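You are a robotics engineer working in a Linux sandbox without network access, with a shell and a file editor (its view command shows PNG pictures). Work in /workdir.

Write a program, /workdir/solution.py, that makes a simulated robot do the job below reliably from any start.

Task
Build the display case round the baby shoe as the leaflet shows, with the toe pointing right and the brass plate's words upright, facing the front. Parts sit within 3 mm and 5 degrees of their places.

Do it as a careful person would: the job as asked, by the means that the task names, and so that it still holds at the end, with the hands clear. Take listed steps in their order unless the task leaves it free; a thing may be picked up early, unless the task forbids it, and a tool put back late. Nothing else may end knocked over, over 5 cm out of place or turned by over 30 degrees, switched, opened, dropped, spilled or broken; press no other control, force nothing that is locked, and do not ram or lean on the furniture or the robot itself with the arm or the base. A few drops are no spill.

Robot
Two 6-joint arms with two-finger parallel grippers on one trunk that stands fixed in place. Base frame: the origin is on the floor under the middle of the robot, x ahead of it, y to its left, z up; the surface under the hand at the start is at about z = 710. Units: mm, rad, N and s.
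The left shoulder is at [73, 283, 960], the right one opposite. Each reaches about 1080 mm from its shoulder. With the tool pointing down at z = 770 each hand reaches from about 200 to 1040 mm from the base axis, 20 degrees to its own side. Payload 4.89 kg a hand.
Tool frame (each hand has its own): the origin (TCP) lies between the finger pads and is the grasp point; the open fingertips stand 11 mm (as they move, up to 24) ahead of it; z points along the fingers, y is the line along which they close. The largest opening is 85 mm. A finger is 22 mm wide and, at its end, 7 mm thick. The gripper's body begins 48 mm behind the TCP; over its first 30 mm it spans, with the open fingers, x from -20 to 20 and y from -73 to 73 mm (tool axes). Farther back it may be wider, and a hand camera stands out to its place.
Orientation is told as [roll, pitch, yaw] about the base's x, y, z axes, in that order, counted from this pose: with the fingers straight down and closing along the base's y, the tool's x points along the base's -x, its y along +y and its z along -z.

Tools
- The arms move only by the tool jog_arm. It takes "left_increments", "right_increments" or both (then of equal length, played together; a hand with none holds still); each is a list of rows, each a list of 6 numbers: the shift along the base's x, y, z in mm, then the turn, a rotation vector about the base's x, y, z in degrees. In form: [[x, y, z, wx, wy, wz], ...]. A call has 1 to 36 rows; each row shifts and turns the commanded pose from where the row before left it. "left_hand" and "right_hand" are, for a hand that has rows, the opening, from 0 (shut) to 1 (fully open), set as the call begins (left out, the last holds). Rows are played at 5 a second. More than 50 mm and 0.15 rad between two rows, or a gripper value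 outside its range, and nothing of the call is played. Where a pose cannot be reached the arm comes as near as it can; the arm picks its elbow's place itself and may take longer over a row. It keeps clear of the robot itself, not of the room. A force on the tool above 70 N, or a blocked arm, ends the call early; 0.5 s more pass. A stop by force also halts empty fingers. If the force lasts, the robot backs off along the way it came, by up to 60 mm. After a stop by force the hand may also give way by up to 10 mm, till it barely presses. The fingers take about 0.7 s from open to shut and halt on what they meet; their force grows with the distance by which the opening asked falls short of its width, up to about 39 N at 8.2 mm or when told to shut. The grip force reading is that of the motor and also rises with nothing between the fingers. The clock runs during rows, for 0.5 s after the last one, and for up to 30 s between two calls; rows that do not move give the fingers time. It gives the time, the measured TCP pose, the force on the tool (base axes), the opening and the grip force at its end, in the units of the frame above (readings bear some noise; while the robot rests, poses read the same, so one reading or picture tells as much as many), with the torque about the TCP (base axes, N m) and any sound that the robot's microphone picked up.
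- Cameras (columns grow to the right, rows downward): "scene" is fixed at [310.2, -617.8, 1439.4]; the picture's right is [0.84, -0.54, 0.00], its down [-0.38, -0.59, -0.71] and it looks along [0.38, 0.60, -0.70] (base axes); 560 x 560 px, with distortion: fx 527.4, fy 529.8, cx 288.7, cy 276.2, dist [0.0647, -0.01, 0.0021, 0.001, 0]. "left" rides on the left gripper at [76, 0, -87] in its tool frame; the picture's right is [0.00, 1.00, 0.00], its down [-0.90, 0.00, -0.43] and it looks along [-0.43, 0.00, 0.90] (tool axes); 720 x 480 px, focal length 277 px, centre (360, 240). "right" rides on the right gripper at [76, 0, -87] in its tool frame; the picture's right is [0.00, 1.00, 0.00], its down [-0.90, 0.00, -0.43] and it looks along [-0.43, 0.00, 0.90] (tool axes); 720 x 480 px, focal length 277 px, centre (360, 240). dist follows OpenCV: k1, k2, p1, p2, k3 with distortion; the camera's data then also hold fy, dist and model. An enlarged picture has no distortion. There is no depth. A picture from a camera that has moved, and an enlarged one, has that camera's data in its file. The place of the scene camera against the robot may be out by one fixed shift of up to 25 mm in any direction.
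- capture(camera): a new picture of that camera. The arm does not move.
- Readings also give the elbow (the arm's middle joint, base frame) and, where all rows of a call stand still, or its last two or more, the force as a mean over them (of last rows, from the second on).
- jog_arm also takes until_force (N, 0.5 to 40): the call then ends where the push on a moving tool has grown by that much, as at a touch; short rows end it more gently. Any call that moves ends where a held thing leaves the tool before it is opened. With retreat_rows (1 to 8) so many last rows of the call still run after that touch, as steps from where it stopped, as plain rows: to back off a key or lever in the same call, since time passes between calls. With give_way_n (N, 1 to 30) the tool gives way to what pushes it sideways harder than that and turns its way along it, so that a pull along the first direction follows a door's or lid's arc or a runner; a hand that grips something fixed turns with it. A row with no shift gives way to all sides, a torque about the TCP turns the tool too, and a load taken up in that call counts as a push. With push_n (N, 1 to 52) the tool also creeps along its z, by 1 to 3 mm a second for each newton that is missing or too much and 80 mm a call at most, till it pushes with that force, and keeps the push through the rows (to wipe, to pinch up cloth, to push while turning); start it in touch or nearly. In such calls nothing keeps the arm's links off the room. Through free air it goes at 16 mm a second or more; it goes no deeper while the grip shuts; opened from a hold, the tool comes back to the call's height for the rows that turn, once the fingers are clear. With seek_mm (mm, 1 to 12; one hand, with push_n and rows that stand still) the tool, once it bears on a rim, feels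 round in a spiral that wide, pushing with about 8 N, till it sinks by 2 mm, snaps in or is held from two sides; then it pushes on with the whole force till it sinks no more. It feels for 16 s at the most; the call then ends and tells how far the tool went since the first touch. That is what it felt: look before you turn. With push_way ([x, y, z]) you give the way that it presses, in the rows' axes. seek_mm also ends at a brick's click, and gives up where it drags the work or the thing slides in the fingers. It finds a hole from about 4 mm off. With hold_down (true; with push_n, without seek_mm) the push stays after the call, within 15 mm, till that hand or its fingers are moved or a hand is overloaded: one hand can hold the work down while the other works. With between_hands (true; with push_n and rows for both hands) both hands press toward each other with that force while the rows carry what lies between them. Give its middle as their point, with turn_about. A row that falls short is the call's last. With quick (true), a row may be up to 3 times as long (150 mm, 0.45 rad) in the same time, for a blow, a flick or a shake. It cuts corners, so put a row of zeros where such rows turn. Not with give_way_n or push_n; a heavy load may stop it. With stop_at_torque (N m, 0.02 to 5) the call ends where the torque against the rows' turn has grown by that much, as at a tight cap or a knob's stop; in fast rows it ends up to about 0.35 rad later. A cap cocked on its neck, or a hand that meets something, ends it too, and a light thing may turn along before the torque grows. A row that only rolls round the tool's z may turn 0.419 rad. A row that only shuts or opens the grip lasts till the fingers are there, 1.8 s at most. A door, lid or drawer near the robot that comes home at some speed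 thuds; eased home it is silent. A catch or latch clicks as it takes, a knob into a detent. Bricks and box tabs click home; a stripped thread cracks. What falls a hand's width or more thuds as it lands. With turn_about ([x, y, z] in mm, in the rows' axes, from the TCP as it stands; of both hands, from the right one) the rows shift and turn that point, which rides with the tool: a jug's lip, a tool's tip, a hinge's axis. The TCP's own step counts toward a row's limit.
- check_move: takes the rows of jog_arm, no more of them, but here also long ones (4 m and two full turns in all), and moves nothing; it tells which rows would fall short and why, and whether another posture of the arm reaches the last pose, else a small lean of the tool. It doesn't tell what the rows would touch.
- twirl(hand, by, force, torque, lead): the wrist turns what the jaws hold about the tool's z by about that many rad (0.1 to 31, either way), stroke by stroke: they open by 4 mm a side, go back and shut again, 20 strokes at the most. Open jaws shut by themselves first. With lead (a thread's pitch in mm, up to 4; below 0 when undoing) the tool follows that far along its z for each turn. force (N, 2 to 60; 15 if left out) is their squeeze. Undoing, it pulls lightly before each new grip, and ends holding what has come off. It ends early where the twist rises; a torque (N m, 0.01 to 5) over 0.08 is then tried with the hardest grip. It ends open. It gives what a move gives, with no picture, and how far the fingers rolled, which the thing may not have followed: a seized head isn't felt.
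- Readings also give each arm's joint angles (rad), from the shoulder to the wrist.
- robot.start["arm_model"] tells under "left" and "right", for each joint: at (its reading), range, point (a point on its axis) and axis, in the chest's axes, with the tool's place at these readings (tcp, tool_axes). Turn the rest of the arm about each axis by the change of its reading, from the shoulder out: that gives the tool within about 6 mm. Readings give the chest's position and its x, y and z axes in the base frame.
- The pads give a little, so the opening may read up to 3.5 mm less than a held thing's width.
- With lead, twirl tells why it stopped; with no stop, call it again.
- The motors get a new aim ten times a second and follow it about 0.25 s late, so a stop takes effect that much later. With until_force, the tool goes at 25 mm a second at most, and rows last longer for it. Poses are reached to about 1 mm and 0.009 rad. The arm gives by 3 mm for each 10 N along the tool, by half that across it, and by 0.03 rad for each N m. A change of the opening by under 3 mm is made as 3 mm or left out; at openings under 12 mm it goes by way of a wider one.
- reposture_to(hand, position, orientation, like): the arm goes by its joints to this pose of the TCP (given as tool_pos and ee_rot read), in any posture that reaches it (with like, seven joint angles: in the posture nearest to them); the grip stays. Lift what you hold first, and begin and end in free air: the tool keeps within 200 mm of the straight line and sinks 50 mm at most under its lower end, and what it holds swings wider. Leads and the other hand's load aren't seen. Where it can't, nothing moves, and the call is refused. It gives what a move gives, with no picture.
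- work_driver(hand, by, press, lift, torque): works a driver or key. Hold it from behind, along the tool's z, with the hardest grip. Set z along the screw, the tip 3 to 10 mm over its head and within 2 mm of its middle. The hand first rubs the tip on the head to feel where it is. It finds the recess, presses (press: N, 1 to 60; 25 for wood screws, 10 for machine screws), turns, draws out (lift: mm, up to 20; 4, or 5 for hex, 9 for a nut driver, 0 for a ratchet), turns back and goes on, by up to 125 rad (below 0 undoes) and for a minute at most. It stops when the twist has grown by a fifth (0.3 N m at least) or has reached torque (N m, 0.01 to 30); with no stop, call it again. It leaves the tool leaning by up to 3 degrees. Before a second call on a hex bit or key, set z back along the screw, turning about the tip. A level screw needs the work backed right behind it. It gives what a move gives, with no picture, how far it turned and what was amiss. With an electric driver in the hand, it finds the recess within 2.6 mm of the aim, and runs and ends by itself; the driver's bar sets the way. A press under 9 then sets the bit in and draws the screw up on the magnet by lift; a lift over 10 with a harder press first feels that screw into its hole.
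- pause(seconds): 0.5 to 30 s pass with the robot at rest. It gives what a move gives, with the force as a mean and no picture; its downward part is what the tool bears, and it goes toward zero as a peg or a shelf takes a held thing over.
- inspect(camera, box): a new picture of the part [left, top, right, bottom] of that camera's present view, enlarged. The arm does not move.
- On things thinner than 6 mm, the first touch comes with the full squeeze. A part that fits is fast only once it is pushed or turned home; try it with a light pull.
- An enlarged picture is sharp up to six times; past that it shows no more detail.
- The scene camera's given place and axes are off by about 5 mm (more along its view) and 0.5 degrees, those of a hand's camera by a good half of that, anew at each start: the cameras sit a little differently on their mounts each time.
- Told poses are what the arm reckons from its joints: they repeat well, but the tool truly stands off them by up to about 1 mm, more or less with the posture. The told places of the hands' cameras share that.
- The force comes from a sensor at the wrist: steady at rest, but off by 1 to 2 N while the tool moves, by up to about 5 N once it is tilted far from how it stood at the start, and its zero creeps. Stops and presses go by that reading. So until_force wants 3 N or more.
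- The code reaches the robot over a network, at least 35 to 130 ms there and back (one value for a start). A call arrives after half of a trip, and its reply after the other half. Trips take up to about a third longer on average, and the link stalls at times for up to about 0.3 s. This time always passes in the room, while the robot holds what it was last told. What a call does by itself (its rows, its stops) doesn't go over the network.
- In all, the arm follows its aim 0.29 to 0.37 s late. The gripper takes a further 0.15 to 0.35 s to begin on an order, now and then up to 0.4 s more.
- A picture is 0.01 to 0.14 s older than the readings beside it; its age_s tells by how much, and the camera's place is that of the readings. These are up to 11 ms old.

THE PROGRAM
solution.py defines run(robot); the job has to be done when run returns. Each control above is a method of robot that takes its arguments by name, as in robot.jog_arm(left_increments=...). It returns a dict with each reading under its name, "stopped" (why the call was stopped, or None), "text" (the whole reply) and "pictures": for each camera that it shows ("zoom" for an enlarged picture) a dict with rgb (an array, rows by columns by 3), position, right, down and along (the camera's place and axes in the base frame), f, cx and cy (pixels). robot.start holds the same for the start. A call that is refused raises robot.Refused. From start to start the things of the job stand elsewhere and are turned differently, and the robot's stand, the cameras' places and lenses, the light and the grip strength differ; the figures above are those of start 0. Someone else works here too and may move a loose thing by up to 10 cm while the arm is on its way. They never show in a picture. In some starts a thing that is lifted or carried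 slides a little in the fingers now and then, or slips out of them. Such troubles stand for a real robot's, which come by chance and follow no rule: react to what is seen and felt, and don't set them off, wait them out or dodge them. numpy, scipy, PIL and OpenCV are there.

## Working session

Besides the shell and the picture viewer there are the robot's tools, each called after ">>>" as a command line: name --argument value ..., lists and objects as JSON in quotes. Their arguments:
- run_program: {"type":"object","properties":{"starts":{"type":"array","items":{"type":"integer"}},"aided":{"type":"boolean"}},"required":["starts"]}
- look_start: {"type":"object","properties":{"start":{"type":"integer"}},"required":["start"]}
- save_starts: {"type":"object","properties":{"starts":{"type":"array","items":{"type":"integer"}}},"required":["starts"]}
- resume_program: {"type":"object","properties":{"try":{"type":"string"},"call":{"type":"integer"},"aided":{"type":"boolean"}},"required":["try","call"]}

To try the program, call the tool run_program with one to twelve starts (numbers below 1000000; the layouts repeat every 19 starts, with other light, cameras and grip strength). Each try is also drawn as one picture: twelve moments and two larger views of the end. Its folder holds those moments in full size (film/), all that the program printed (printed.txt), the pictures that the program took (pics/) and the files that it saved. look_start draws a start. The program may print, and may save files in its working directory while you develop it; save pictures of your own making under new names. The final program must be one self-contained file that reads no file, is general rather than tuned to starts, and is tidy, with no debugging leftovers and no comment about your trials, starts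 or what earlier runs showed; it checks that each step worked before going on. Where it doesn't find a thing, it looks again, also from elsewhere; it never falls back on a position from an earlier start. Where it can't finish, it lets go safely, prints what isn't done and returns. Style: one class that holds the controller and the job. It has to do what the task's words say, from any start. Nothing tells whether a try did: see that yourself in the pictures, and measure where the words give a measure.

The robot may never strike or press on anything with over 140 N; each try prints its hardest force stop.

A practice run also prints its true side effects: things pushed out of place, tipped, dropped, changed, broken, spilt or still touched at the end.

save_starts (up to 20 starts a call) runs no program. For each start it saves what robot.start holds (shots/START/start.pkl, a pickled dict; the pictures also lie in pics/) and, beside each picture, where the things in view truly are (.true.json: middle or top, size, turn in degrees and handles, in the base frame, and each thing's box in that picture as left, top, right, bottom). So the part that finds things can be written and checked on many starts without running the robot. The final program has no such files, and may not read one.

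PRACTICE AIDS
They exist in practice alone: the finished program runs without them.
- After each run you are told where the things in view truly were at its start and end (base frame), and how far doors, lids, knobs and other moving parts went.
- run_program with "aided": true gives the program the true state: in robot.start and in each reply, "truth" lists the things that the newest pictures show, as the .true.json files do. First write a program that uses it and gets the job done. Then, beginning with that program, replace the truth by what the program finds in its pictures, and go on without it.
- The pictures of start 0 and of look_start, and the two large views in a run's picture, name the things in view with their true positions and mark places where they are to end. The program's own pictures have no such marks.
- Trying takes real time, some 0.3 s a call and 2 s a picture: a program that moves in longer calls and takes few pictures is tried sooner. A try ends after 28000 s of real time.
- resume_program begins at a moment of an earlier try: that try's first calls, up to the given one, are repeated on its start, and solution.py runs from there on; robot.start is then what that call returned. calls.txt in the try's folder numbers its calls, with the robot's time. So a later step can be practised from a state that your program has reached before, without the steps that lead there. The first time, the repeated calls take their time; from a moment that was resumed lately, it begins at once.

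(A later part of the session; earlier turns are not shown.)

```bash
cd /workdir; cat src/00_head.py src/40_base.py src/50_find.py
```

```text
"""Builds the display case round the baby shoe."""
from collections import namedtuple
from functools import cache
from itertools import product
from types import SimpleNamespace

import cv2
import numpy as np
from numpy.linalg import inv, norm
from scipy.interpolate import CubicSpline
from scipy.ndimage import distance_transform_edt, gaussian_filter1d, maximum_filter, uniform_filter1d
from scipy.optimize import least_squares
from scipy.spatial.transform import Rotation

SIDE = {"left": 1, "right": -1}
OTHER = {"left": "right", "right": "left"}
FULL_OPENING, EMPTY_OPENING = 85.0, 1.2
ARM_STRETCH, WRIST_OFFSET, WRIST_LINK, WRIST_TO_TCP = 808.0, 127.0, 100.0, 242.0
MAX_TILT, MAX_ROLL = 62.0, 168.0
TABLE_HEIGHT, SAFE_HEIGHT, HEADROOM = 710.0, 866.0, 17.0
MAX_STEPS, MAX_SETBACKS = 200, 6

Shape = namedtuple("Shape", "points ways faces solids spots")
Kind = namedtuple("Kind", "shape outline pressed bounds turns aliases entry grips spare_grips rests")
Grip = namedtuple("Grip", "rank pose approach width opening shallow")
View = namedtuple("View", "image pose f centre screens")
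Fit = namedtuple("Fit", "pose support count")
Plan = namedtuple("Plan", "cost hand start grip end")


# ---------------------------------------------------------------- the job

class CaseBuilder:
    """Drives both arms and builds the case. A step that goes wrong raises RuntimeError and is tried anew."""

    def __init__(self, robot):
        self.robot = robot
        self.reading = robot.start
        self.mounts = {hand: [] for hand in SIDE}
        self.lens_offset = {hand: np.eye(4) for hand in SIDE}
        self.table = {hand: TABLE_HEIGHT for hand in SIDE}
        self.lens = {hand: robot.start["pictures"][hand] for hand in SIDE}
        for hand in SIDE:
            self.note_camera(hand, self.lens[hand])
        self.plinth, self.boards, self.parts = make_plinth(), {side: make_board(side) for side in SIDE}, make_parts()
        self.plate, self.shoe, self.lid = self.parts[1], self.parts[2], self.parts[-1]
        self.things = [self.plinth, *self.boards.values(), *self.parts]
        self.unsurveyed = ["right", "left"]
        self.doubtful = []
        self.held = None
        self.failed_grips = []
        self.slides = []

    # ------------------------------------------------------------ moving

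    def read_pose(self, hand):
        roll, pitch, yaw = np.degrees(self.reading[f"{hand}_ee_rot"])
        return frame(self.reading[f"{hand}_tool_pos"], yaw, pitch, roll)

    def opening(self, hand):
        return self.reading[f"{hand}_grip_width"]

    def play(self, hand, rows, **options):
        """Plays rows in as many calls as they need; tells whether all of them ran in full."""
        for k in range(0, len(rows), 36):
            self.reading = self.robot.jog_arm(**{f"{hand}_increments": rows[k:k + 36]}, **options)
            if self.reading["stopped"] or any(key.startswith(f"{hand} hand ") for key in self.reading):
                return False
        return True

    def move(self, hand, *goals, pace=40.0, **options):
        """Moves through the goals at the pace (mm a row) and lets the arm settle."""
        rows, pose = [], self.read_pose(hand)
        for goal in goals:
            for step in between(pose, goal, pace):
                turn = Rotation.from_matrix(step[:3, :3] @ pose[:3, :3].T).as_rotvec(degrees=True)
                rows.append(np.r_[step[:3, 3] - pose[:3, 3], turn].tolist())
                pose = step
        return self.play(hand, rows + [[0.0] * 6] * 2, **options)

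    def shift(self, hand, offset, **options):
        return self.move(hand, shifted(self.read_pose(hand), offset), **options)

    def steer(self, hand, goal, point=(0, 0, 0), **options):
        """Brings a point that rides with the hand to where the goal puts it.
        A turn too small for the arm to make is left out."""
        now = self.read_pose(hand)
        if norm(delta_of(inv(now) @ goal)[3:]) < 0.008:
            return self.shift(hand, apply(goal, point) - apply(now, point), **options)
        return self.move(hand, goal, **options)

    def set_jaws(self, hand, opening):
        self.play(hand, [[0.0] * 6] * 4, **{f"{hand}_hand": float(np.clip(opening / FULL_OPENING, 0, 1))})

    def aloft(self, hand, pose):
        """The pose, lifted till hand and wrist pass over everything."""
        lowest = min(apply(at, list(product(*box.T)))[:, 2].min() for at, boxes in self.arm(hand, pose, 20) for box in boxes)
        tops = [corners_of(item.pose, item.kind.bounds)[:, 2].max() + 12 for item in self.known()]
        return shifted(pose, [0, 0, max(lowest, SAFE_HEIGHT, *tops) - lowest])

    def cross(self, hand, *goals):
        """Lifts a hand to a safe height and takes it to poses at or above that."""
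        if not self.move(hand, *(self.aloft(hand, pose) for pose in (self.read_pose(hand), *goals))):
            raise RuntimeError(f"the {hand} arm was stopped on its way")

    def park(self, hand):
        rest = frame((420, SIDE[hand] * 520, 1000))
        if not alike(self.read_pose(hand), rest, 10, 5):
            self.cross(hand, rest)

    def travel(self, hand, goal):
        self.park(OTHER[hand])
        self.cross(hand, goal)

    def shoulder(self, hand):
        return np.add(self.robot.start["chest position"], self.robot.start["arm_model"][hand]["point"][0])

    def wrist(self, hand, pose):
        """The pose of the link behind the hand: x runs along it to the hand, y along the elbow's axis."""
        wrist = shifted(pose, WRIST_TO_TCP * pose[:3, 2])
        x, y, _ = wrist[:3, 3] - self.shoulder(hand)
        heading = np.arctan2(y, x) + SIDE[hand] * np.arcsin(min(1, WRIST_OFFSET / np.hypot(x, y)))
        forward = np.array([np.cos(heading), np.sin(heading), 0])
        return frame(wrist[:3, 3], *np.degrees([heading, np.arctan2(forward @ pose[:3, 2], pose[2, 2])]))

    def arm(self, hand, pose, opening):
        """The bodies of a hand and its wrist."""
        return [(pose, hand_solids(round(opening))), (self.wrist(hand, pose), wrist_solids(SIDE[hand]))]

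    def in_reach(self, hand, pose):
        wrist, yaw = self.wrist(hand, pose), yaw_of(pose)
        stretch = norm(apply(wrist, [-WRIST_LINK, SIDE[hand] * WRIST_OFFSET, 0]) - self.shoulder(hand))
        roll = yaw + wrap(-yaw_of(inv(pose) @ wrist) - yaw)
        return max(abs(yaw), abs(roll)) < MAX_ROLL and tilt_of(pose) < MAX_TILT and stretch <= ARM_STRETCH

    # ------------------------------------------------------------ looking

    def note_camera(self, hand, picture):
        """Gives the camera's told pose, and notes how it sits on the hand."""
        pose = frame(picture["position"])
        pose[:3, :3] = Rotation.from_matrix(np.stack([picture[k] for k in ("right", "down", "along")], 1)).as_matrix()
        if len(self.mounts[hand]) < 12:
            self.mounts[hand].append(inv(self.read_pose(hand)) @ pose)
        return pose

    def mount(self, hand):
        """The camera's true pose in the hand's frame."""
        first = self.mounts[hand][0]
        return first @ nudge(np.mean([delta_of(inv(first) @ m) for m in self.mounts[hand]], 0)) @ self.lens_offset[hand]

    def look(self, hand, points):
        """A picture from the hand's camera, enlarged on the points to at most four pixels a millimetre."""
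        lens = self.lens[hand]
        size = np.array(lens["rgb"].shape[1::-1])
        whole = View(None, self.read_pose(hand) @ self.mount(hand), lens["f"], np.array([lens["cx"], lens["cy"]]), ())
        pixels, depths = project(whole, points)
        low, high = np.clip([pixels.min(0) - 8, pixels.max(0) + 8], 0, size)
        share = np.clip(max(*(high - low) / size, lens["f"] / np.median(depths) / 4), 1 / 6, 1)
        span = np.minimum(np.ceil(share * size / [3, 2]) * [3, 2], size)
        corner = np.clip(np.rint((low + high - span) / 2), 0, size - span)
        picture = self.robot.inspect(camera=hand, box=[int(v) for v in (*corner, *(corner + span))])["pictures"]["zoom"]
        pose = self.note_camera(hand, picture) @ self.lens_offset[hand]
        image = cv2.GaussianBlur(picture["rgb"].astype(np.float32), (0, 0), 0.7)
        screens = [(pose @ inv(self.mount(hand)), hand_solids(self.opening(hand))[1:]),
                   (self.read_pose(OTHER[hand]), hand_solids(self.opening(OTHER[hand])))]
        return View(image, pose, picture["f"], np.array([picture["cx"], picture["cy"]]) - 0.5, screens)

    def vantage(self, hand, point, distance, yaw=0.0, pitch=0.0):
        """A pose in reach that shows the point clear of the fingers; if need be the hand leans back, and turns less."""
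        for share, farther, lean in product((1, 0.8, 0.6, 0.3), (0, 100), range(0, 45, 3)):
            pose = frame((0, 0, 0), share * yaw, pitch - lean)
            pose[:3, 3] = point - apply(pose @ self.mount(hand), (distance + farther) * np.array([0, -0.26, 0.966]))
            if self.in_reach(hand, pose) and self.in_reach(hand, self.aloft(hand, pose)):
                return pose
        raise RuntimeError(f"the {hand} camera cannot be brought to look there")

    def look_round(self, points, distance):
        """Pictures of the points from several sides."""
        middle = np.mean(points, 0)
        hand, poses, views = self.nearer_hand(middle), [], []
        for yaw, pitch in ((100, -20), (50, -25), (0, 0), (0, -35), (-50, -25), (-95, -20)):
            pose = self.vantage(hand, middle, distance, -SIDE[hand] * yaw, pitch)
            if not any(alike(pose, other, 30, 10) for other in poses):
                self.travel(hand, pose)
                if not poses:
                    self.set_jaws(hand, FULL_OPENING)
                poses.append(pose)
                views.append(self.look(hand, points))
        return views

    def nearer_hand(self, point):
        return "left" if point[1] > (0 if self.plinth.pose is None else self.plinth.pose[1, 3] / 2) else "right"

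    # ------------------------------------------------------------ finding things

    def known(self, *apart):
        """The things that stand somewhere and whose poses can be trusted."""
        names = [item.name for item in apart] + ([self.held.part.name] if self.held else [])
        return [item for item in self.things if not item.lost and item.name not in names]

    def screens(self, item):
        """What may hide the item."""
        held = [self.held.part] if self.held and self.held.part is not item else []
        return [(other.pose, other.kind.shape.solids) for other in self.known(item) + held]

    def bodies(self, *apart):
        return [(item.pose, item.kind.bounds) for item in self.known(*apart)]

    @staticmethod
    def lose(item, reason):
        """Marks a thing to be searched for, and gives the error to raise."""
        item.lost, item.fitted = True, False
        return RuntimeError(f"the {item.name} {reason}")

    def note(self, item, pose):
        """Notes a thing's pose; what is built on the plinth or stands on a board goes with it."""
        if item.place is None and item.pose is not None:
            for part in self.known():
                x, y, z = apply(inv(item.pose), part.pose[:3, 3])
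                if part.fitted if item is self.plinth else part.place is not None and max(abs(x) - 150, abs(y) - 120, abs(z) - 7) < 0:
                    part.pose = pose @ inv(item.pose) @ part.pose
        item.pose, item.lost = pose, False

    def match(self, view, item, guess, slack, rise):
        """The pose of a resting thing within the slack (mm) of the guess and within the rise of its height,
        or None if the view doesn't show it."""
        shape, others = item.kind.shape, self.screens(item)
        pivot = inv(guess) @ frame(guess[:3, 3])
        radius = norm(apply(inv(pivot), shape.points)[:, :2], axis=1).max()
        turn = min(0.14, slack / radius)
        spans = {0: (slack, slack / 10), 1: (slack, slack / 10), 2: (rise, rise / 2), 5: (turn, turn / 5)}
        pose = sweep([view], shape, guess, pivot, spans, others)
        fit = refine([view], shape, pose, pivot, np.array([slack, slack, rise, 0.004, 0.004, turn]) / 2, others, guess)
        return fit.pose if self.convincing(view, item, fit, others) else None

    def convincing(self, view, item, fit, others):
        """Whether the edges fit and, unless the thing is in the hand's shade, the colours too."""
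        shaded = self.held is not None and item is self.held.part
        return fit.count >= 25 and fit.support >= 0.62 and (shaded or paint_match(view, item.kind.shape, fit.pose, others) >= 0.25)

    def recognise(self, hand, item, guess, slack=6.0):
        """Looks for a thing at about the guess, from where the hand is, and notes its pose."""
        rise = 0.3 if item is self.shoe else slack / 2
        levels = self.table[hand] + np.array([0, BOARD_HEIGHT, BOARD_HEIGHT + LID_REST])
        drop = min(corners_of(guess, item.kind.bounds)[:, 2].min() - levels, key=abs)
        if item is not self.plinth and abs(drop) < 4 and tilt_of(guess) < 2:
            guess, rise = shifted(guess, [0, 0, -drop]), 0.3
        pose = self.match(self.look(hand, corners_of(guess, item.kind.bounds, slack)), item, guess, slack, rise)
        if pose is not None:
            self.note(item, pose)
        return pose is not None

    def confirm(self, hand, item, slack=3.0):
        if not self.recognise(hand, item, item.pose, slack):
            raise self.lose(item, "is not where it should be")

    def scan(self, hand, item, centre, reach):
        """Searches round a point for the plinth, a board or the upright shoe, from where the hand is."""
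        view = self.look(hand, [(x, y, TABLE_HEIGHT + z) for x, y in rectangle(reach, reach, *centre[:2]) for z in (0, 80)])
        height = TABLE_HEIGHT + (PLINTH_HEIGHT if item is self.plinth else BOARD_HEIGHT)
        yaws = range(0, 360, 4) if item is self.shoe else range(-60, 61, 2)
        others = self.bodies(item, self.plinth) if item is self.shoe else self.bodies(item, *self.parts)
        guesses = [guess for guess in search(view, item.kind.outline, centre, reach, [frame((0, 0, height), yaw) for yaw in yaws], 12)
                   if all(gap((guess, item.kind.bounds), other) > -3 for other in others)]
        return any(self.recognise(hand, item, guess, 8.0) for guess in guesses[:4])

    def locate(self, part, centre):
        """Searches round a point for a part that may lie any way round, and then looks at it closely."""
        shape, others = part.kind.shape, self.screens(part)
        rivals = self.bodies(part, self.plinth, *self.boards.values())

        def plausible(fit, views, support):
            return (fit.support > support and fit.count > 100 and inside(apply(fit.pose, shape.points), rivals, 1.5).mean() < 0.65
                    and np.mean([paint_match(view, shape, fit.pose, others) for view in views]) > 0.22)

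        def merit(fit):
            return lettering(close, shape, fit.pose, others) if part is self.plate else fit.count * (fit.support - 0.5)

        wide = self.look_round([(x, y, TABLE_HEIGHT + z) for x, y in rectangle(135, 135, *centre[:2]) for z in (0, 70)], 330)
        guesses = hunt(wide, part.kind.outline, centre, 170, self.bodies(part)) + ([] if part.pose is None else [part.pose])
        fits = sorted((hone(wide, shape, guess, others) for guess in guesses), key=lambda fit: -fit.support)
        for rough in [fit for fit in fits if plausible(fit, wide, 0.78)][:2]:
            close = self.look_round(corners_of(rough.pose, part.kind.bounds, 8), 300)
            fits = [hone(close, shape, rough.pose @ alias, others) for alias in part.kind.aliases]
            fits = [fit for fit in fits if plausible(fit, close, 0.75)]
            if fits:
                self.note(part, max((max(fits, key=merit).pose @ turn for turn in part.kind.turns), key=lambda pose: pose[2, 2]))
                part.fitted = self.in_place(part)
                return True
        return False

    def find(self, item):
        """Searches where the thing was last seen and then the whole table."""
        areas = [(x, y) for y in (0, 240, -240, 480, -480) for x in (850, 620)]
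        if item.pose is not None:
            areas = [item.pose[:2, 3], *sorted(areas, key=lambda area: norm(area - item.pose[:2, 3]))]
        for centre in areas:
            if item.place is not None:
                if self.locate(item, centre):
                    return
                continue
            hand = self.nearer_hand(centre)
            for yaw in (0, 50):
                self.travel(hand, self.vantage(hand, [*centre, TABLE_HEIGHT + 20], 450, -SIDE[hand] * yaw))
                self.set_jaws(hand, FULL_OPENING)
                if self.scan(hand, item, centre, 230):
                    return
        raise RuntimeError(f"the {item.name} is nowhere to be seen")

    def calibrate(self, hand):
        """Finds how the camera really sits on the hand, from views of the plinth from several sides."""
        for _ in range(3):
            sights = []
            for yaw, pitch in ((0, -25), (0, 0), (45, 0), (90, 0), (80, -25), (40, -25)):
                self.travel(hand, self.vantage(hand, apply(self.plinth.pose, [-10, 0, 0]), 300, -SIDE[hand] * yaw, pitch))
                view = self.look(hand, apply(self.plinth.pose, self.plinth.kind.shape.points))
                rough = self.match(view, self.plinth, self.plinth.pose, 10.0, 5.0)
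                if rough is not None:
                    fit = refine([view], self.plinth.kind.shape, rough, np.eye(4), np.array([5, 5, 5, 0.02, 0.02, 0.02]))
                    sights.append((view.pose, fit.pose))

            def misses(x):
                return np.concatenate([delta_of(inv(frame(x[6:9], x[9])) @ camera @ nudge(x[:6]) @ inv(camera) @ seen)
                                       * [1, 1, 1, 200, 200, 200] for camera, seen in sights] + [x[:3] / 20])

            if len(sights) >= 4:
                result = least_squares(misses, np.r_[np.zeros(6), self.plinth.pose[:3, 3], yaw_of(self.plinth.pose)])
                if np.abs(result.fun).max() < 1.5:
                    self.lens_offset[hand] = self.lens_offset[hand] @ nudge(result.x[:6])
                    self.note(self.plinth, frame(result.x[6:9], result.x[9]))
                    self.table[hand] = result.x[8] - PLINTH_HEIGHT
                    return
            self.find(self.plinth)
        raise RuntimeError(f"the {hand} camera could not be calibrated")

    def survey(self, hand):
        """Calibrates a hand's camera on the plinth and finds the board on its side, with the parts on it."""
        self.calibrate(hand)
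        board, centre = self.boards[hand], apply(self.plinth.pose, [-60, SIDE[hand] * 300, 0])
        self.travel(hand, frame((centre[0] - 130, centre[1] - SIDE[hand] * 30, 1060), 0, -12))
        if not self.scan(hand, board, centre, 220):
            self.find(board)
        packed = [part for part in self.parts if part.home and part.home[0] == hand]
        for part in packed:
            self.note(part, board.pose @ frame(part.home[1]))
        for part in packed:
            part.lost = not self.recognise(hand, part, part.pose)
        if self.shoe.lost:
            self.scan(hand, self.shoe, board.pose[:2, 3], 180)

    def in_place(self, part, shift=2.2, turn=3.5):
        """Whether the part, as last seen, is within so many mm and degrees of its place."""
        middle = frame(corners_of(np.eye(4), part.kind.bounds).mean(0))
        misses = [delta_of(inv(self.plinth.pose @ part.place @ spin @ middle) @ part.pose @ middle) for spin in part.kind.turns]
        return any(norm(miss[:3] * [1, 1, 0.6]) < shift and np.degrees(norm(miss[3:])) < turn for miss in misses)

    def review(self, base):
        """Looks whether the plinth or a board, and the parts on and round it, are still where they were."""
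        hand = self.nearer_hand(base.pose[:3, 3])
        self.travel(hand, self.vantage(hand, apply(base.pose, [0, 0, 30]), 380, yaw_of(base.pose) - SIDE[hand] * 30, -10))
        self.set_jaws(hand, FULL_OPENING)
        self.confirm(hand, base, 6.0)
        eye = (self.read_pose(hand) @ self.mount(hand))[:3, 3]
        for part in self.known(self.plinth, *self.boards.values()):
            points = apply(part.pose, part.kind.shape.points)
            covered = np.any([hidden(eye, points, *screen, 1.0) for screen in self.screens(part)], 0).mean() > 0.6
            if min(self.known(*self.parts), key=lambda other: norm((other.pose - part.pose)[:2, 3])) is base and not covered:
                part.lost = not self.recognise(hand, part, part.pose, 3.0) or part.fitted and not self.in_place(part)
                part.fitted &= not part.lost
```

```bash
cd /workdir; cat src/55_plan.py src/60_build.py
```

```text
    # ------------------------------------------------------------ planning

    def clear(self, bodies, least, *apart):
        """Whether the bodies keep so far from the table and from all known things."""
        table = np.eye(4), np.array([solid(3000, 3000, 0, min(self.table.values()))])
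        return all(gap(body, obstacle) > least for obstacle in (table, *self.bodies(*apart)) for body in bodies)

    def can_work(self, hand, pose):
        """Whether the hand reaches the pose, and also the height at which it carries a part over the others."""
        return self.in_reach(hand, pose) and self.in_reach(hand, raised(backed(pose), min(pose[2, 3] + 125, 950)))

    def has_room(self, hand, part, grip, pose, least):
        """Whether the hand can come to the pose from above and close its jaws there."""
        stops = [pose, backed(pose), shifted(backed(pose), [0, 0, 40]), shifted(backed(pose), [0, 0, 80])]
        bodies = [body for stop in stops for body in self.arm(hand, stop, grip.opening)]
        return self.clear([*bodies, (pose, hand_solids(grip.width))], least, part)

    @staticmethod
    def effort(hand, pose):
        return abs(SIDE[hand] * yaw_of(pose) + 25) / 100 + (tilt_of(pose) / 50) ** 4

    def takings(self, part, start, holds, least):
        """The ways to take the part from a pose, easiest first, as plans that still lack their end."""
        options = []
        for hand, turn, grip in product(SIDE, part.kind.turns, holds):
            pose = start @ turn @ grip.approach
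            if tilt_of(pose) < MAX_TILT:
                cost = grip.rank + self.effort(hand, pose) + 3 * (hand != self.nearer_hand(start[:3, 3]))
                cost += 4 * sum(alike(pose, failed, 15, 20) for failed in self.failed_grips)
                options.append(Plan(cost, hand, start @ turn, grip, None))
        for plan in sorted(options, key=lambda option: option.cost):
            pose = shifted(plan.start @ plan.grip.approach, [0, 0, 2.5 * plan.grip.shallow])
            if self.can_work(plan.hand, pose) and self.has_room(plan.hand, part, plan.grip, pose, least):
                yield plan

    def plan(self, part, takings, ends, least):
        """The easiest way to bring the part to one of the ends, or None."""
        best, lowest = None, np.inf
        ends = [end @ turn for end, turn in product(ends, part.kind.turns)]
        for cost, hand, start, grip, _ in takings:
            if cost > lowest - 0.5:
                break
            options = [Plan(cost + self.effort(hand, end @ grip.pose), hand, start, grip, end)
                       for end in ends if tilt_of(end @ grip.pose) < MAX_TILT]
            for plan in sorted(options, key=lambda option: option.cost):
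                pose = plan.end @ grip.pose
                if plan.cost < lowest and self.can_work(hand, pose) and self.has_room(hand, part, grip, pose, least):
                    best, lowest = plan, plan.cost
        return best

    def rests(self, part):
        """Groups of free poses on the boards to set the part down in, best first."""
        for sites, poses in part.kind.rests:
            group = []
            for (side, site), pose in product(sites, poses):
                corners = corners_of(pose, part.kind.bounds)
                rest = self.boards[side].pose @ shifted(pose, site - np.r_[corners.mean(0)[:2], corners[:, 2].min()])
                if (self.clear([(shifted(rest, [0, 0, 1]), part.kind.bounds)], -LID_SKIRT if part is self.lid else 0.3, part)
                        and self.clear([(rest, part.kind.bounds)], 5, part, *self.boards.values())):
                    group.append(rest)
            yield group

    def plan_rescue(self, part):
        """A way to stand the part on a board or else to lay it so that a second grip can do that."""
        holds = part.kind.spare_grips
        takings = list(self.takings(part, part.pose, holds, 0.5))
        upright, *halfway = self.rests(part)
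        elsewhere = [rest for rest in upright if tilt_of(part.pose) > 10 or norm((rest - part.pose)[:3, 3]) > 15]
        if plan := self.plan(part, takings, elsewhere, 0.5):
            return plan
        for rests in halfway:
            plans = filter(None, (self.plan(part, takings, [rest], 0.5) for rest in rests))
            for plan in sorted(plans, key=lambda option: option.cost):
                if self.plan(part, self.takings(part, plan.end, holds, 0.5), upright, 3.0):
                    return plan
        return None

    def route(self, goal):
        """Poses of the hand that take the held part to the goal, rising as the things on the way call for."""
        part, hand = self.held.part, self.held.hand
        start, end = self.read_pose(hand), goal @ inv(self.held.pose)
        steps = [start, *between(start, shifted(end, [0, 0, start[2, 3] - end[2, 3]]), 20)]
        heights, height = [], start[2, 3]
        for pose in steps:
            while height < 1100 and not self.clear([(raised(pose, height) @ self.held.pose, part.kind.bounds),
                                                    *self.arm(hand, raised(pose, height), self.opening(hand))], HEADROOM):
                height += 3
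            heights.append(height)
        return [raised(pose, height) for pose, height in zip(steps, heights[1:] + [max(height, end[2, 3])])] + [end]

    # ------------------------------------------------------------ picking and carrying

    def pick(self, part, plan, look):
        """Takes the part, if asked after looking at it from above and once more from close by."""
        hand, grip, part.pose = plan.hand, plan.grip, plan.start
        self.travel(hand, backed(part.pose @ grip.approach))
        self.set_jaws(hand, grip.opening)
        for slack in (6.0, 3.0):
            if look:
                self.confirm(hand, part, slack)
            target = part.pose @ grip.approach
            if not self.steer(hand, backed(target), pace=5, until_force=6):
                break
        else:
            self.steer(hand, target, pace=3, until_force=5)
        if not alike(self.read_pose(hand), target, 3, 3):
            self.failed_grips.append(target)
            self.move(hand, backed(self.read_pose(hand), 20), pace=8)
            raise self.lose(part, "has something in the fingers' way")
        if grip.shallow:
            self.graze(hand, grip)
        self.set_jaws(hand, 0)
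        pose = inv(self.read_pose(hand)) @ target @ inv(grip.pose)
        pose[1, 3] -= apply(pose @ grip.pose, [0, 0, -12])[1]
        self.held = SimpleNamespace(part=part, hand=hand, grip=grip, pose=pose, stuck=False)
        if not max(EMPTY_OPENING, 0.75 * grip.width) < self.opening(hand) < grip.opening - 4:
            self.failed_grips.append(target)
            self.let_go()
            raise self.lose(part, "is not between the jaws")

    def graze(self, hand, grip):
        """Feels for the ground beside a flat part, and rises so far that the closing fingertips just clear it."""
        growth = (fingertip_lead(grip.width) - fingertip_lead(grip.opening)) * self.read_pose(hand)[2, 2]
        self.shift(hand, [0, 0, -growth - 4.5], pace=0.5, until_force=3.5)
        self.shift(hand, [0, 0, growth + 0.5], pace=1)

    def held_pose(self):
        return self.read_pose(self.held.hand) @ self.held.pose

    def carry(self, goal):
        hand, path = self.held.hand, self.route(goal)
        if not (self.shift(hand, [0, 0, 18], pace=4, until_force=20) and self.move(hand, *path, pace=20)):
            raise RuntimeError(f"the way of the {self.held.part.name} was cut short")

    def let_go(self):
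        hand = self.held.hand
        self.set_jaws(hand, self.held.grip.opening)
        self.held = None
        self.move(hand, backed(self.read_pose(hand), 45), pace=8)
        self.cross(hand)

    # ------------------------------------------------------------ fitting

    def sight_held(self, hand):
        """A picture of the held part from either hand, with the plinth measured from the same spot."""
        part = self.held.part
        part.pose = self.held_pose()
        view = self.look(hand, corners_of(part.pose, part.kind.bounds, 10))
        self.confirm(hand, self.plinth)
        return view

    def measure_held(self):
        """Finds how the part sits in the fingers; it may have slid or swung in the plane of the pads.
        A hand's own camera sees a sheet edge on, so the other hand looks at it too, from the side."""
        part, hand = self.held.part, self.held.hand
        sides = []
        if self.held.grip.width < 5 or part is self.shoe:
            other = OTHER[hand]
            middle = corners_of(self.read_pose(hand) @ self.held.pose, part.kind.bounds).mean(0)
            self.cross(other, self.vantage(other, middle, 390, yaw_of(self.plinth.pose) - SIDE[other] * 55, -50))
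            sides.append((self.sight_held(other), self.plinth.pose[:3, 3]))
            self.park(other)
        views = [self.sight_held(hand)]
        views += [view._replace(pose=shifted(view.pose, self.plinth.pose[:3, 3] - seen)) for view, seen in sides]
        shape, others, pivot = part.kind.pressed, self.screens(part), inv(self.held.pose) @ frame((0, 0, -12))
        loose = 0.05 if part is self.shoe or part is self.lid else 0.005
        best = None
        for shift, swing in ((2.5, 0.025), (9, 0.15), (18, 0.3)):
            spans = {0: (shift, shift / 12), 2: (shift, shift / 12), 4: (swing, swing / 12)}
            spans.update({5: (0.08, 0.02)} if loose > 0.01 else {1: (1.5, 0.5)})
            fit = refine(views, shape, sweep(views, shape, part.pose, pivot, spans, others), pivot,
                         np.array([4, 1, 4, loose, 0.1, loose]), others, part.pose)
            if best is None or fit.support > best.support + 0.04:
                best = fit
        if self.opening(hand) < EMPTY_OPENING or not self.convincing(views[-1], part, best, others):
            raise RuntimeError(f"the {part.name} is not seen in the fingers")
        part.pose, self.held.pose = best.pose, self.held.pose @ inv(part.pose) @ best.pose

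    def line_up(self, place):
        """Gives the held part's seat, once the part is seen to hang over it."""
        part, hand, grip = self.held.part, self.held.hand, self.held.grip
        for _ in range(4):
            self.measure_held()
            seat = self.plinth.pose @ place
            hover = shifted(seat, [0, 0, part.kind.entry + 12])
            if not (alike(inv(self.held.pose), grip.pose, 18, 10)
                    and self.has_room(hand, part, grip, seat @ inv(self.held.pose), -2)):
                raise RuntimeError(f"the {part.name} has slid too far in the fingers")
            miss = delta_of(inv(hover) @ part.pose)
            if norm(miss[:2]) < 4 and abs(miss[2]) < 9 and norm(miss[3:]) < (0.035 if part is self.shoe else 0.02):
                return seat
            if not (self.guide(raised(hover, part.pose[2, 3]), 4) and self.guide(hover, 4)):
                raise RuntimeError(f"the {part.name} met something over its place")
        raise RuntimeError(f"the {part.name} does not come to rest in the fingers")

    def guide(self, pose, pace, force=5.0):
        """Brings the held part to a pose, stopping at a touch."""
        return self.steer(self.held.hand, pose @ inv(self.held.pose), self.held.pose[:3, 3], pace=pace, until_force=force)

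    def held_miss(self, seat):
        return (self.held_pose() - seat)[:3, 3]

    def hover_at(self, pose):
        """Brings the held part to a pose in free air, from above, as exactly as the arm can."""
        for again in range(3):
            if again:
                self.shift(self.held.hand, [0, 0, 4], pace=4)
            if not self.guide(pose, 3):
                return False
            if norm(self.held_miss(pose)[:2]) < 0.45:
                break
        return True

    def thread_pane(self, seat):
        """Starts a pane in its grooves: one corner first, then against that post, then the other corner."""
        half = self.held.part.kind.bounds[0, 1, 1]
        side = np.sign(apply(inv(self.held.pose) @ self.mount(self.held.hand), [0, 0, 0])[1])
        lean = frame(roll=-side * np.degrees(2.6 / half)) @ frame((0, -side * half, 0))
        if not self.hover_at(seat @ frame((0, side * (half - 1.5), POST_HEIGHT + 3)) @ lean):
            return False
        hand, outward = self.held.hand, side * seat[:3, 1]
        return (self.shift(hand, [0, 0, -6.5], pace=1, until_force=4)
                and self.shift(hand, 2.8 * outward, pace=1, until_force=4)
                and self.shift(hand, [0, 0, -6], pace=1, until_force=4)
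                and self.guide(shifted(seat, [0, 0, POST_HEIGHT - 11]), 1.5))

    def insert(self, seat):
        """Lowers the held part till it is felt to rest; tells whether that was in its seat."""
        hand, entry = self.held.hand, self.held.part.kind.entry
        if entry == POST_HEIGHT:
            entered = self.thread_pane(seat) and self.shift(hand, [0, 0, 5 - self.held_miss(seat)[2]], pace=4, until_force=7)
        else:
            entered = self.hover_at(shifted(seat, [0, 0, entry + 3]))
        if entered:
            self.shift(hand, [0, 0, -3.5 - self.held_miss(seat)[2]], pace=0.8, until_force=5)
        return self.held_miss(seat)[2] < (2.8 if entry else 4.0)

    def put(self, place):
        part, hand = self.held.part, self.held.hand
        self.carry(self.plinth.pose @ shifted(place, [0, 0, part.kind.entry + HEADROOM + 1]))
        for aside in (0, 0, 0.8, -0.8):
            seat = self.line_up(place)
            if self.insert(seat @ frame((aside, 0, 0))):
                part.pose = seat
                self.let_go()
                return
            self.shift(hand, [0, 0, part.kind.entry + 10 - self.held_miss(seat)[2]], pace=4)
        raise RuntimeError(f"the {part.name} does not go into its place")

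    def check(self, hand, part):
        """Looks whether the part that was let go sits in its place, the plate with its words to the front."""
        corners = corners_of(part.pose, part.kind.bounds)
        side = np.sign(part.place[1, 3]) or SIDE[hand]
        self.cross(hand, self.vantage(hand, corners.mean(0), 300, yaw_of(self.plinth.pose) - side * 35, -15))
        part.fitted = True
        self.confirm(hand, self.plinth)
        self.confirm(hand, part)
        if not self.in_place(part):
            raise self.lose(part, "sits off its place")
        if part is self.plate and lettering([self.look(hand, corners)], part.kind.shape, part.pose) <= 1:
            raise self.lose(part, "does not show its words")

    def install(self, part, plan):
        place = inv(self.plinth.pose) @ plan.end
        self.pick(part, plan, True)
        self.put(place)
        self.check(plan.hand, part)

    # ------------------------------------------------------------ setting parts right

    def lower(self, depth):
        """Lowers the held part till it touches; gives the height of the hand."""
        self.shift(self.held.hand, [0, 0, -depth], pace=1.5, until_force=4)
        if self.opening(self.held.hand) < EMPTY_OPENING:
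            raise RuntimeError(f"the {self.held.part.name} has slipped out")
        return self.read_pose(self.held.hand)[2, 3]

    def set_down(self, rest):
        """Sets the held part down on a board. A sheet is felt into its rack, at the spot where it goes deepest."""
        part, hand = self.held.part, self.held.hand
        self.carry(shifted(rest, [0, 0, 2 * HEADROOM]))
        floor, heights = (rest @ inv(self.held.pose))[2, 3], {}
        asides = (0, 0.9, -0.9, 1.8, -1.8, 2.7, -2.7) if part.kind.bounds[0, 1, 0] < 2 and abs(rest[2, 0]) < 0.5 else ()
        for aside in (*asides, None):
            offset = min(heights, key=heights.get, default=0) if aside is None else aside
            self.hover_at(shifted(rest @ frame((offset, 0, 0)), [0, 0, self.held_miss(rest)[2] - 3]))
            heights[offset] = self.lower(self.held_miss(rest)[2] + 20)
            if aside is None or heights[offset] < floor + 6:
                break
            self.shift(hand, [0, 0, 8], pace=4)
        part.pose, part.lost = self.held_pose(), True
        self.let_go()

    def rescue(self, part):
        """Brings a part from any pose to a better one on a board; tells whether there was a way."""
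        plan = self.plan_rescue(part)
        if plan:
            part.fitted = False
            self.pick(part, plan, False)
            self.set_down(plan.end)
        return bool(plan)

    def empty_hand(self):
        """Sets what is still held down on a board or, failing that, gently on what is below it."""
        part, hand = self.held.part, self.held.hand
        self.set_jaws(hand, 0)
        if self.opening(hand) > EMPTY_OPENING:
            grip = self.held.grip._replace(pose=inv(self.held.pose))
            for rests in () if self.held.stuck else self.rests(part):
                if plan := self.plan(part, [Plan(0, hand, None, grip, None)], rests, -2):
                    self.held.stuck = True
                    self.set_down(plan.end)
                    return
            self.lower(corners_of(self.held_pose(), part.kind.bounds)[:, 2].min() - TABLE_HEIGHT + 20)
        part.pose, part.lost = self.held_pose(), True
        self.let_go()

    # ------------------------------------------------------------ bringing things within reach

    def shortfall(self, base, placed):
        """How far the plinth or a board has to come forward for the hands to reach the parts at their poses."""
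        def reached(distance, part, pose):
            pose = shifted(pose, (5 - distance) * base.pose[:3, 0])
            return any(self.can_work(self.nearer_hand(part.pose[:3, 3]), pose @ turn @ grip.pose)
                       for grip, turn in product(part.kind.grips, part.kind.turns) if grip.rank == 0)

        return next((d for d in range(0, 200, 10) if all(reached(d, *pair) for pair in placed)), 0)

    def pull_plinth(self, distance):
        """Draws the plinth nearer by its slot."""
        hand = self.nearer_hand(self.plinth.pose[:3, 3])
        grip = frame((SLOT_X, 0, 26.5), -90 * SIDE[hand])
        self.travel(hand, self.plinth.pose @ grip)
        self.set_jaws(hand, 26)
        for slack, height in ((6.0, 40), (3.0, 0)):
            self.confirm(hand, self.plinth, slack)
            if not self.steer(hand, shifted(self.plinth.pose @ grip, [0, 0, height]), pace=4, until_force=6):
                raise self.lose(self.plinth, "has something in the fingers' way")
        self.set_jaws(hand, 0)
        before = self.read_pose(hand)
        if self.opening(hand) > EMPTY_OPENING:
            self.shift(hand, -distance * self.plinth.pose[:3, 0], pace=5, until_force=35)
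        self.set_jaws(hand, 26)
        self.note(self.plinth, shifted(self.plinth.pose, (self.read_pose(hand) - before)[:3, 3] * [1, 1, 0]))
        self.cross(hand)
        self.confirm(hand, self.plinth, 6.0)

    def slide_board(self, hand, distance):
        """Slides a board along itself, with two fingertips pressed on its free front part."""
        board = self.boards[hand]
        spots_to_press = [board.pose @ frame((x, 0, fingertip_lead(FULL_OPENING) + 10)) for x in (-100, -130, -70, -40)]
        pose = next((pose for pose in spots_to_press if self.clear(self.arm(hand, pose, FULL_OPENING), 5)), None)
        if pose is None:
            raise RuntimeError(f"there is no room to slide the {board.name}")
        self.travel(hand, pose)
        self.set_jaws(hand, FULL_OPENING)
        if not self.move(hand, pose, pace=5, until_force=6):
            raise self.lose(board, "has something in the fingers' way")
        self.shift(hand, [0, 0, -15], pace=1, until_force=6)
        self.move(hand, push_n=15)
        self.shift(hand, distance * board.pose[:3, 0], pace=4, push_n=15)
        self.cross(hand)
        self.note(board, board.pose @ frame((distance, 0, 0)))
        self.review(board)

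    # ------------------------------------------------------------ the whole job

    def advance(self, part):
        """Fits the part, or first does what stands in the way of that."""
        seat = self.plinth.pose @ part.place
        spans = [(shifted(pose, [0, 0, 15]), part.kind.bounds) for pose in (part.pose, seat)]
        later = self.parts[:[other.name for other in self.parts].index(part.name):-1]
        nearness = [min(gap(span, (other.pose, other.kind.bounds)) for span in spans) for other in later]
        suspects = [other for other, room in zip(later, nearness) if room < 30]
        if min(nearness, default=0) > -4.5:
            for least in (1.5, -1.0):
                if plan := self.plan(part, self.takings(part, part.pose, part.kind.grips, least), [seat], least):
                    self.install(part, plan)
                    return
            hand = self.nearer_hand(part.pose[:3, 3])
            racked = any(alike(self.boards[hand].pose @ frame(site) @ turn, part.pose, 10, 8)
                         for (side, site), turn in product(RACK_SITES, part.kind.turns) if side == hand)
            if racked and (distance := self.shortfall(self.boards[hand], [(other, other.pose) for other in (part, *later)])):
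                self.slides.append((hand, distance))
                self.slide_board(hand, -distance)
                return
            if any(self.takings(part, seat, part.kind.grips, -1.0)):
                suspects.insert(0, part)
        if not any(self.rescue(other) for other in suspects):
            raise self.lose(part, "lies where no grip can take it")

    def step(self):
        """Does the next thing that the job calls for; tells whether nothing was left to do."""
        lost = [item for item in self.things if item.lost]
        todo = [part for part in self.parts if not part.fitted]
        if self.held:
            self.empty_hand()
        elif self.unsurveyed and not self.plinth.lost:
            self.survey(self.unsurveyed[0])
            del self.unsurveyed[0]
        elif lost:
            self.find(lost[0])
        elif self.doubtful:
            self.review(self.doubtful.pop())
        elif todo:
            seats = [(part, self.plinth.pose @ part.place) for part in todo]
            if len(todo) > 4 and (distance := self.shortfall(self.plinth, seats)):
                self.pull_plinth(distance + 5)
            else:
                self.advance(todo[0])
        elif self.slides:
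            self.slide_board(*self.slides.pop())
        else:
            return True
        return False

    def build(self):
        """Works step by step; after a setback it looks at everything again before it goes on."""
        setbacks = []
        for _ in range(MAX_STEPS):
            try:
                if self.step():
                    break
            except (RuntimeError, self.robot.Refused) as trouble:
                setbacks.append(str(trouble))
                self.doubtful = self.known(*self.parts)
                if setbacks.count(str(trouble)) >= MAX_SETBACKS:
                    break
        self.withdraw()
        missing = [part.name for part in self.parts if not part.fitted]
        if missing:
            print(f"Not fitted: {', '.join(missing)}.", *(f"Last trouble: {reason}." for reason in setbacks[-1:]))

    def withdraw(self):
        """Leaves both hands empty and clear of the work."""
        for hand in (*SIDE, *SIDE):
            try:
                if self.held:
                    self.empty_hand()
                self.park(hand)
            except (RuntimeError, self.robot.Refused) as trouble:
                print(f"While withdrawing: {trouble}.")


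def run(robot):
    CaseBuilder(robot).build()
```

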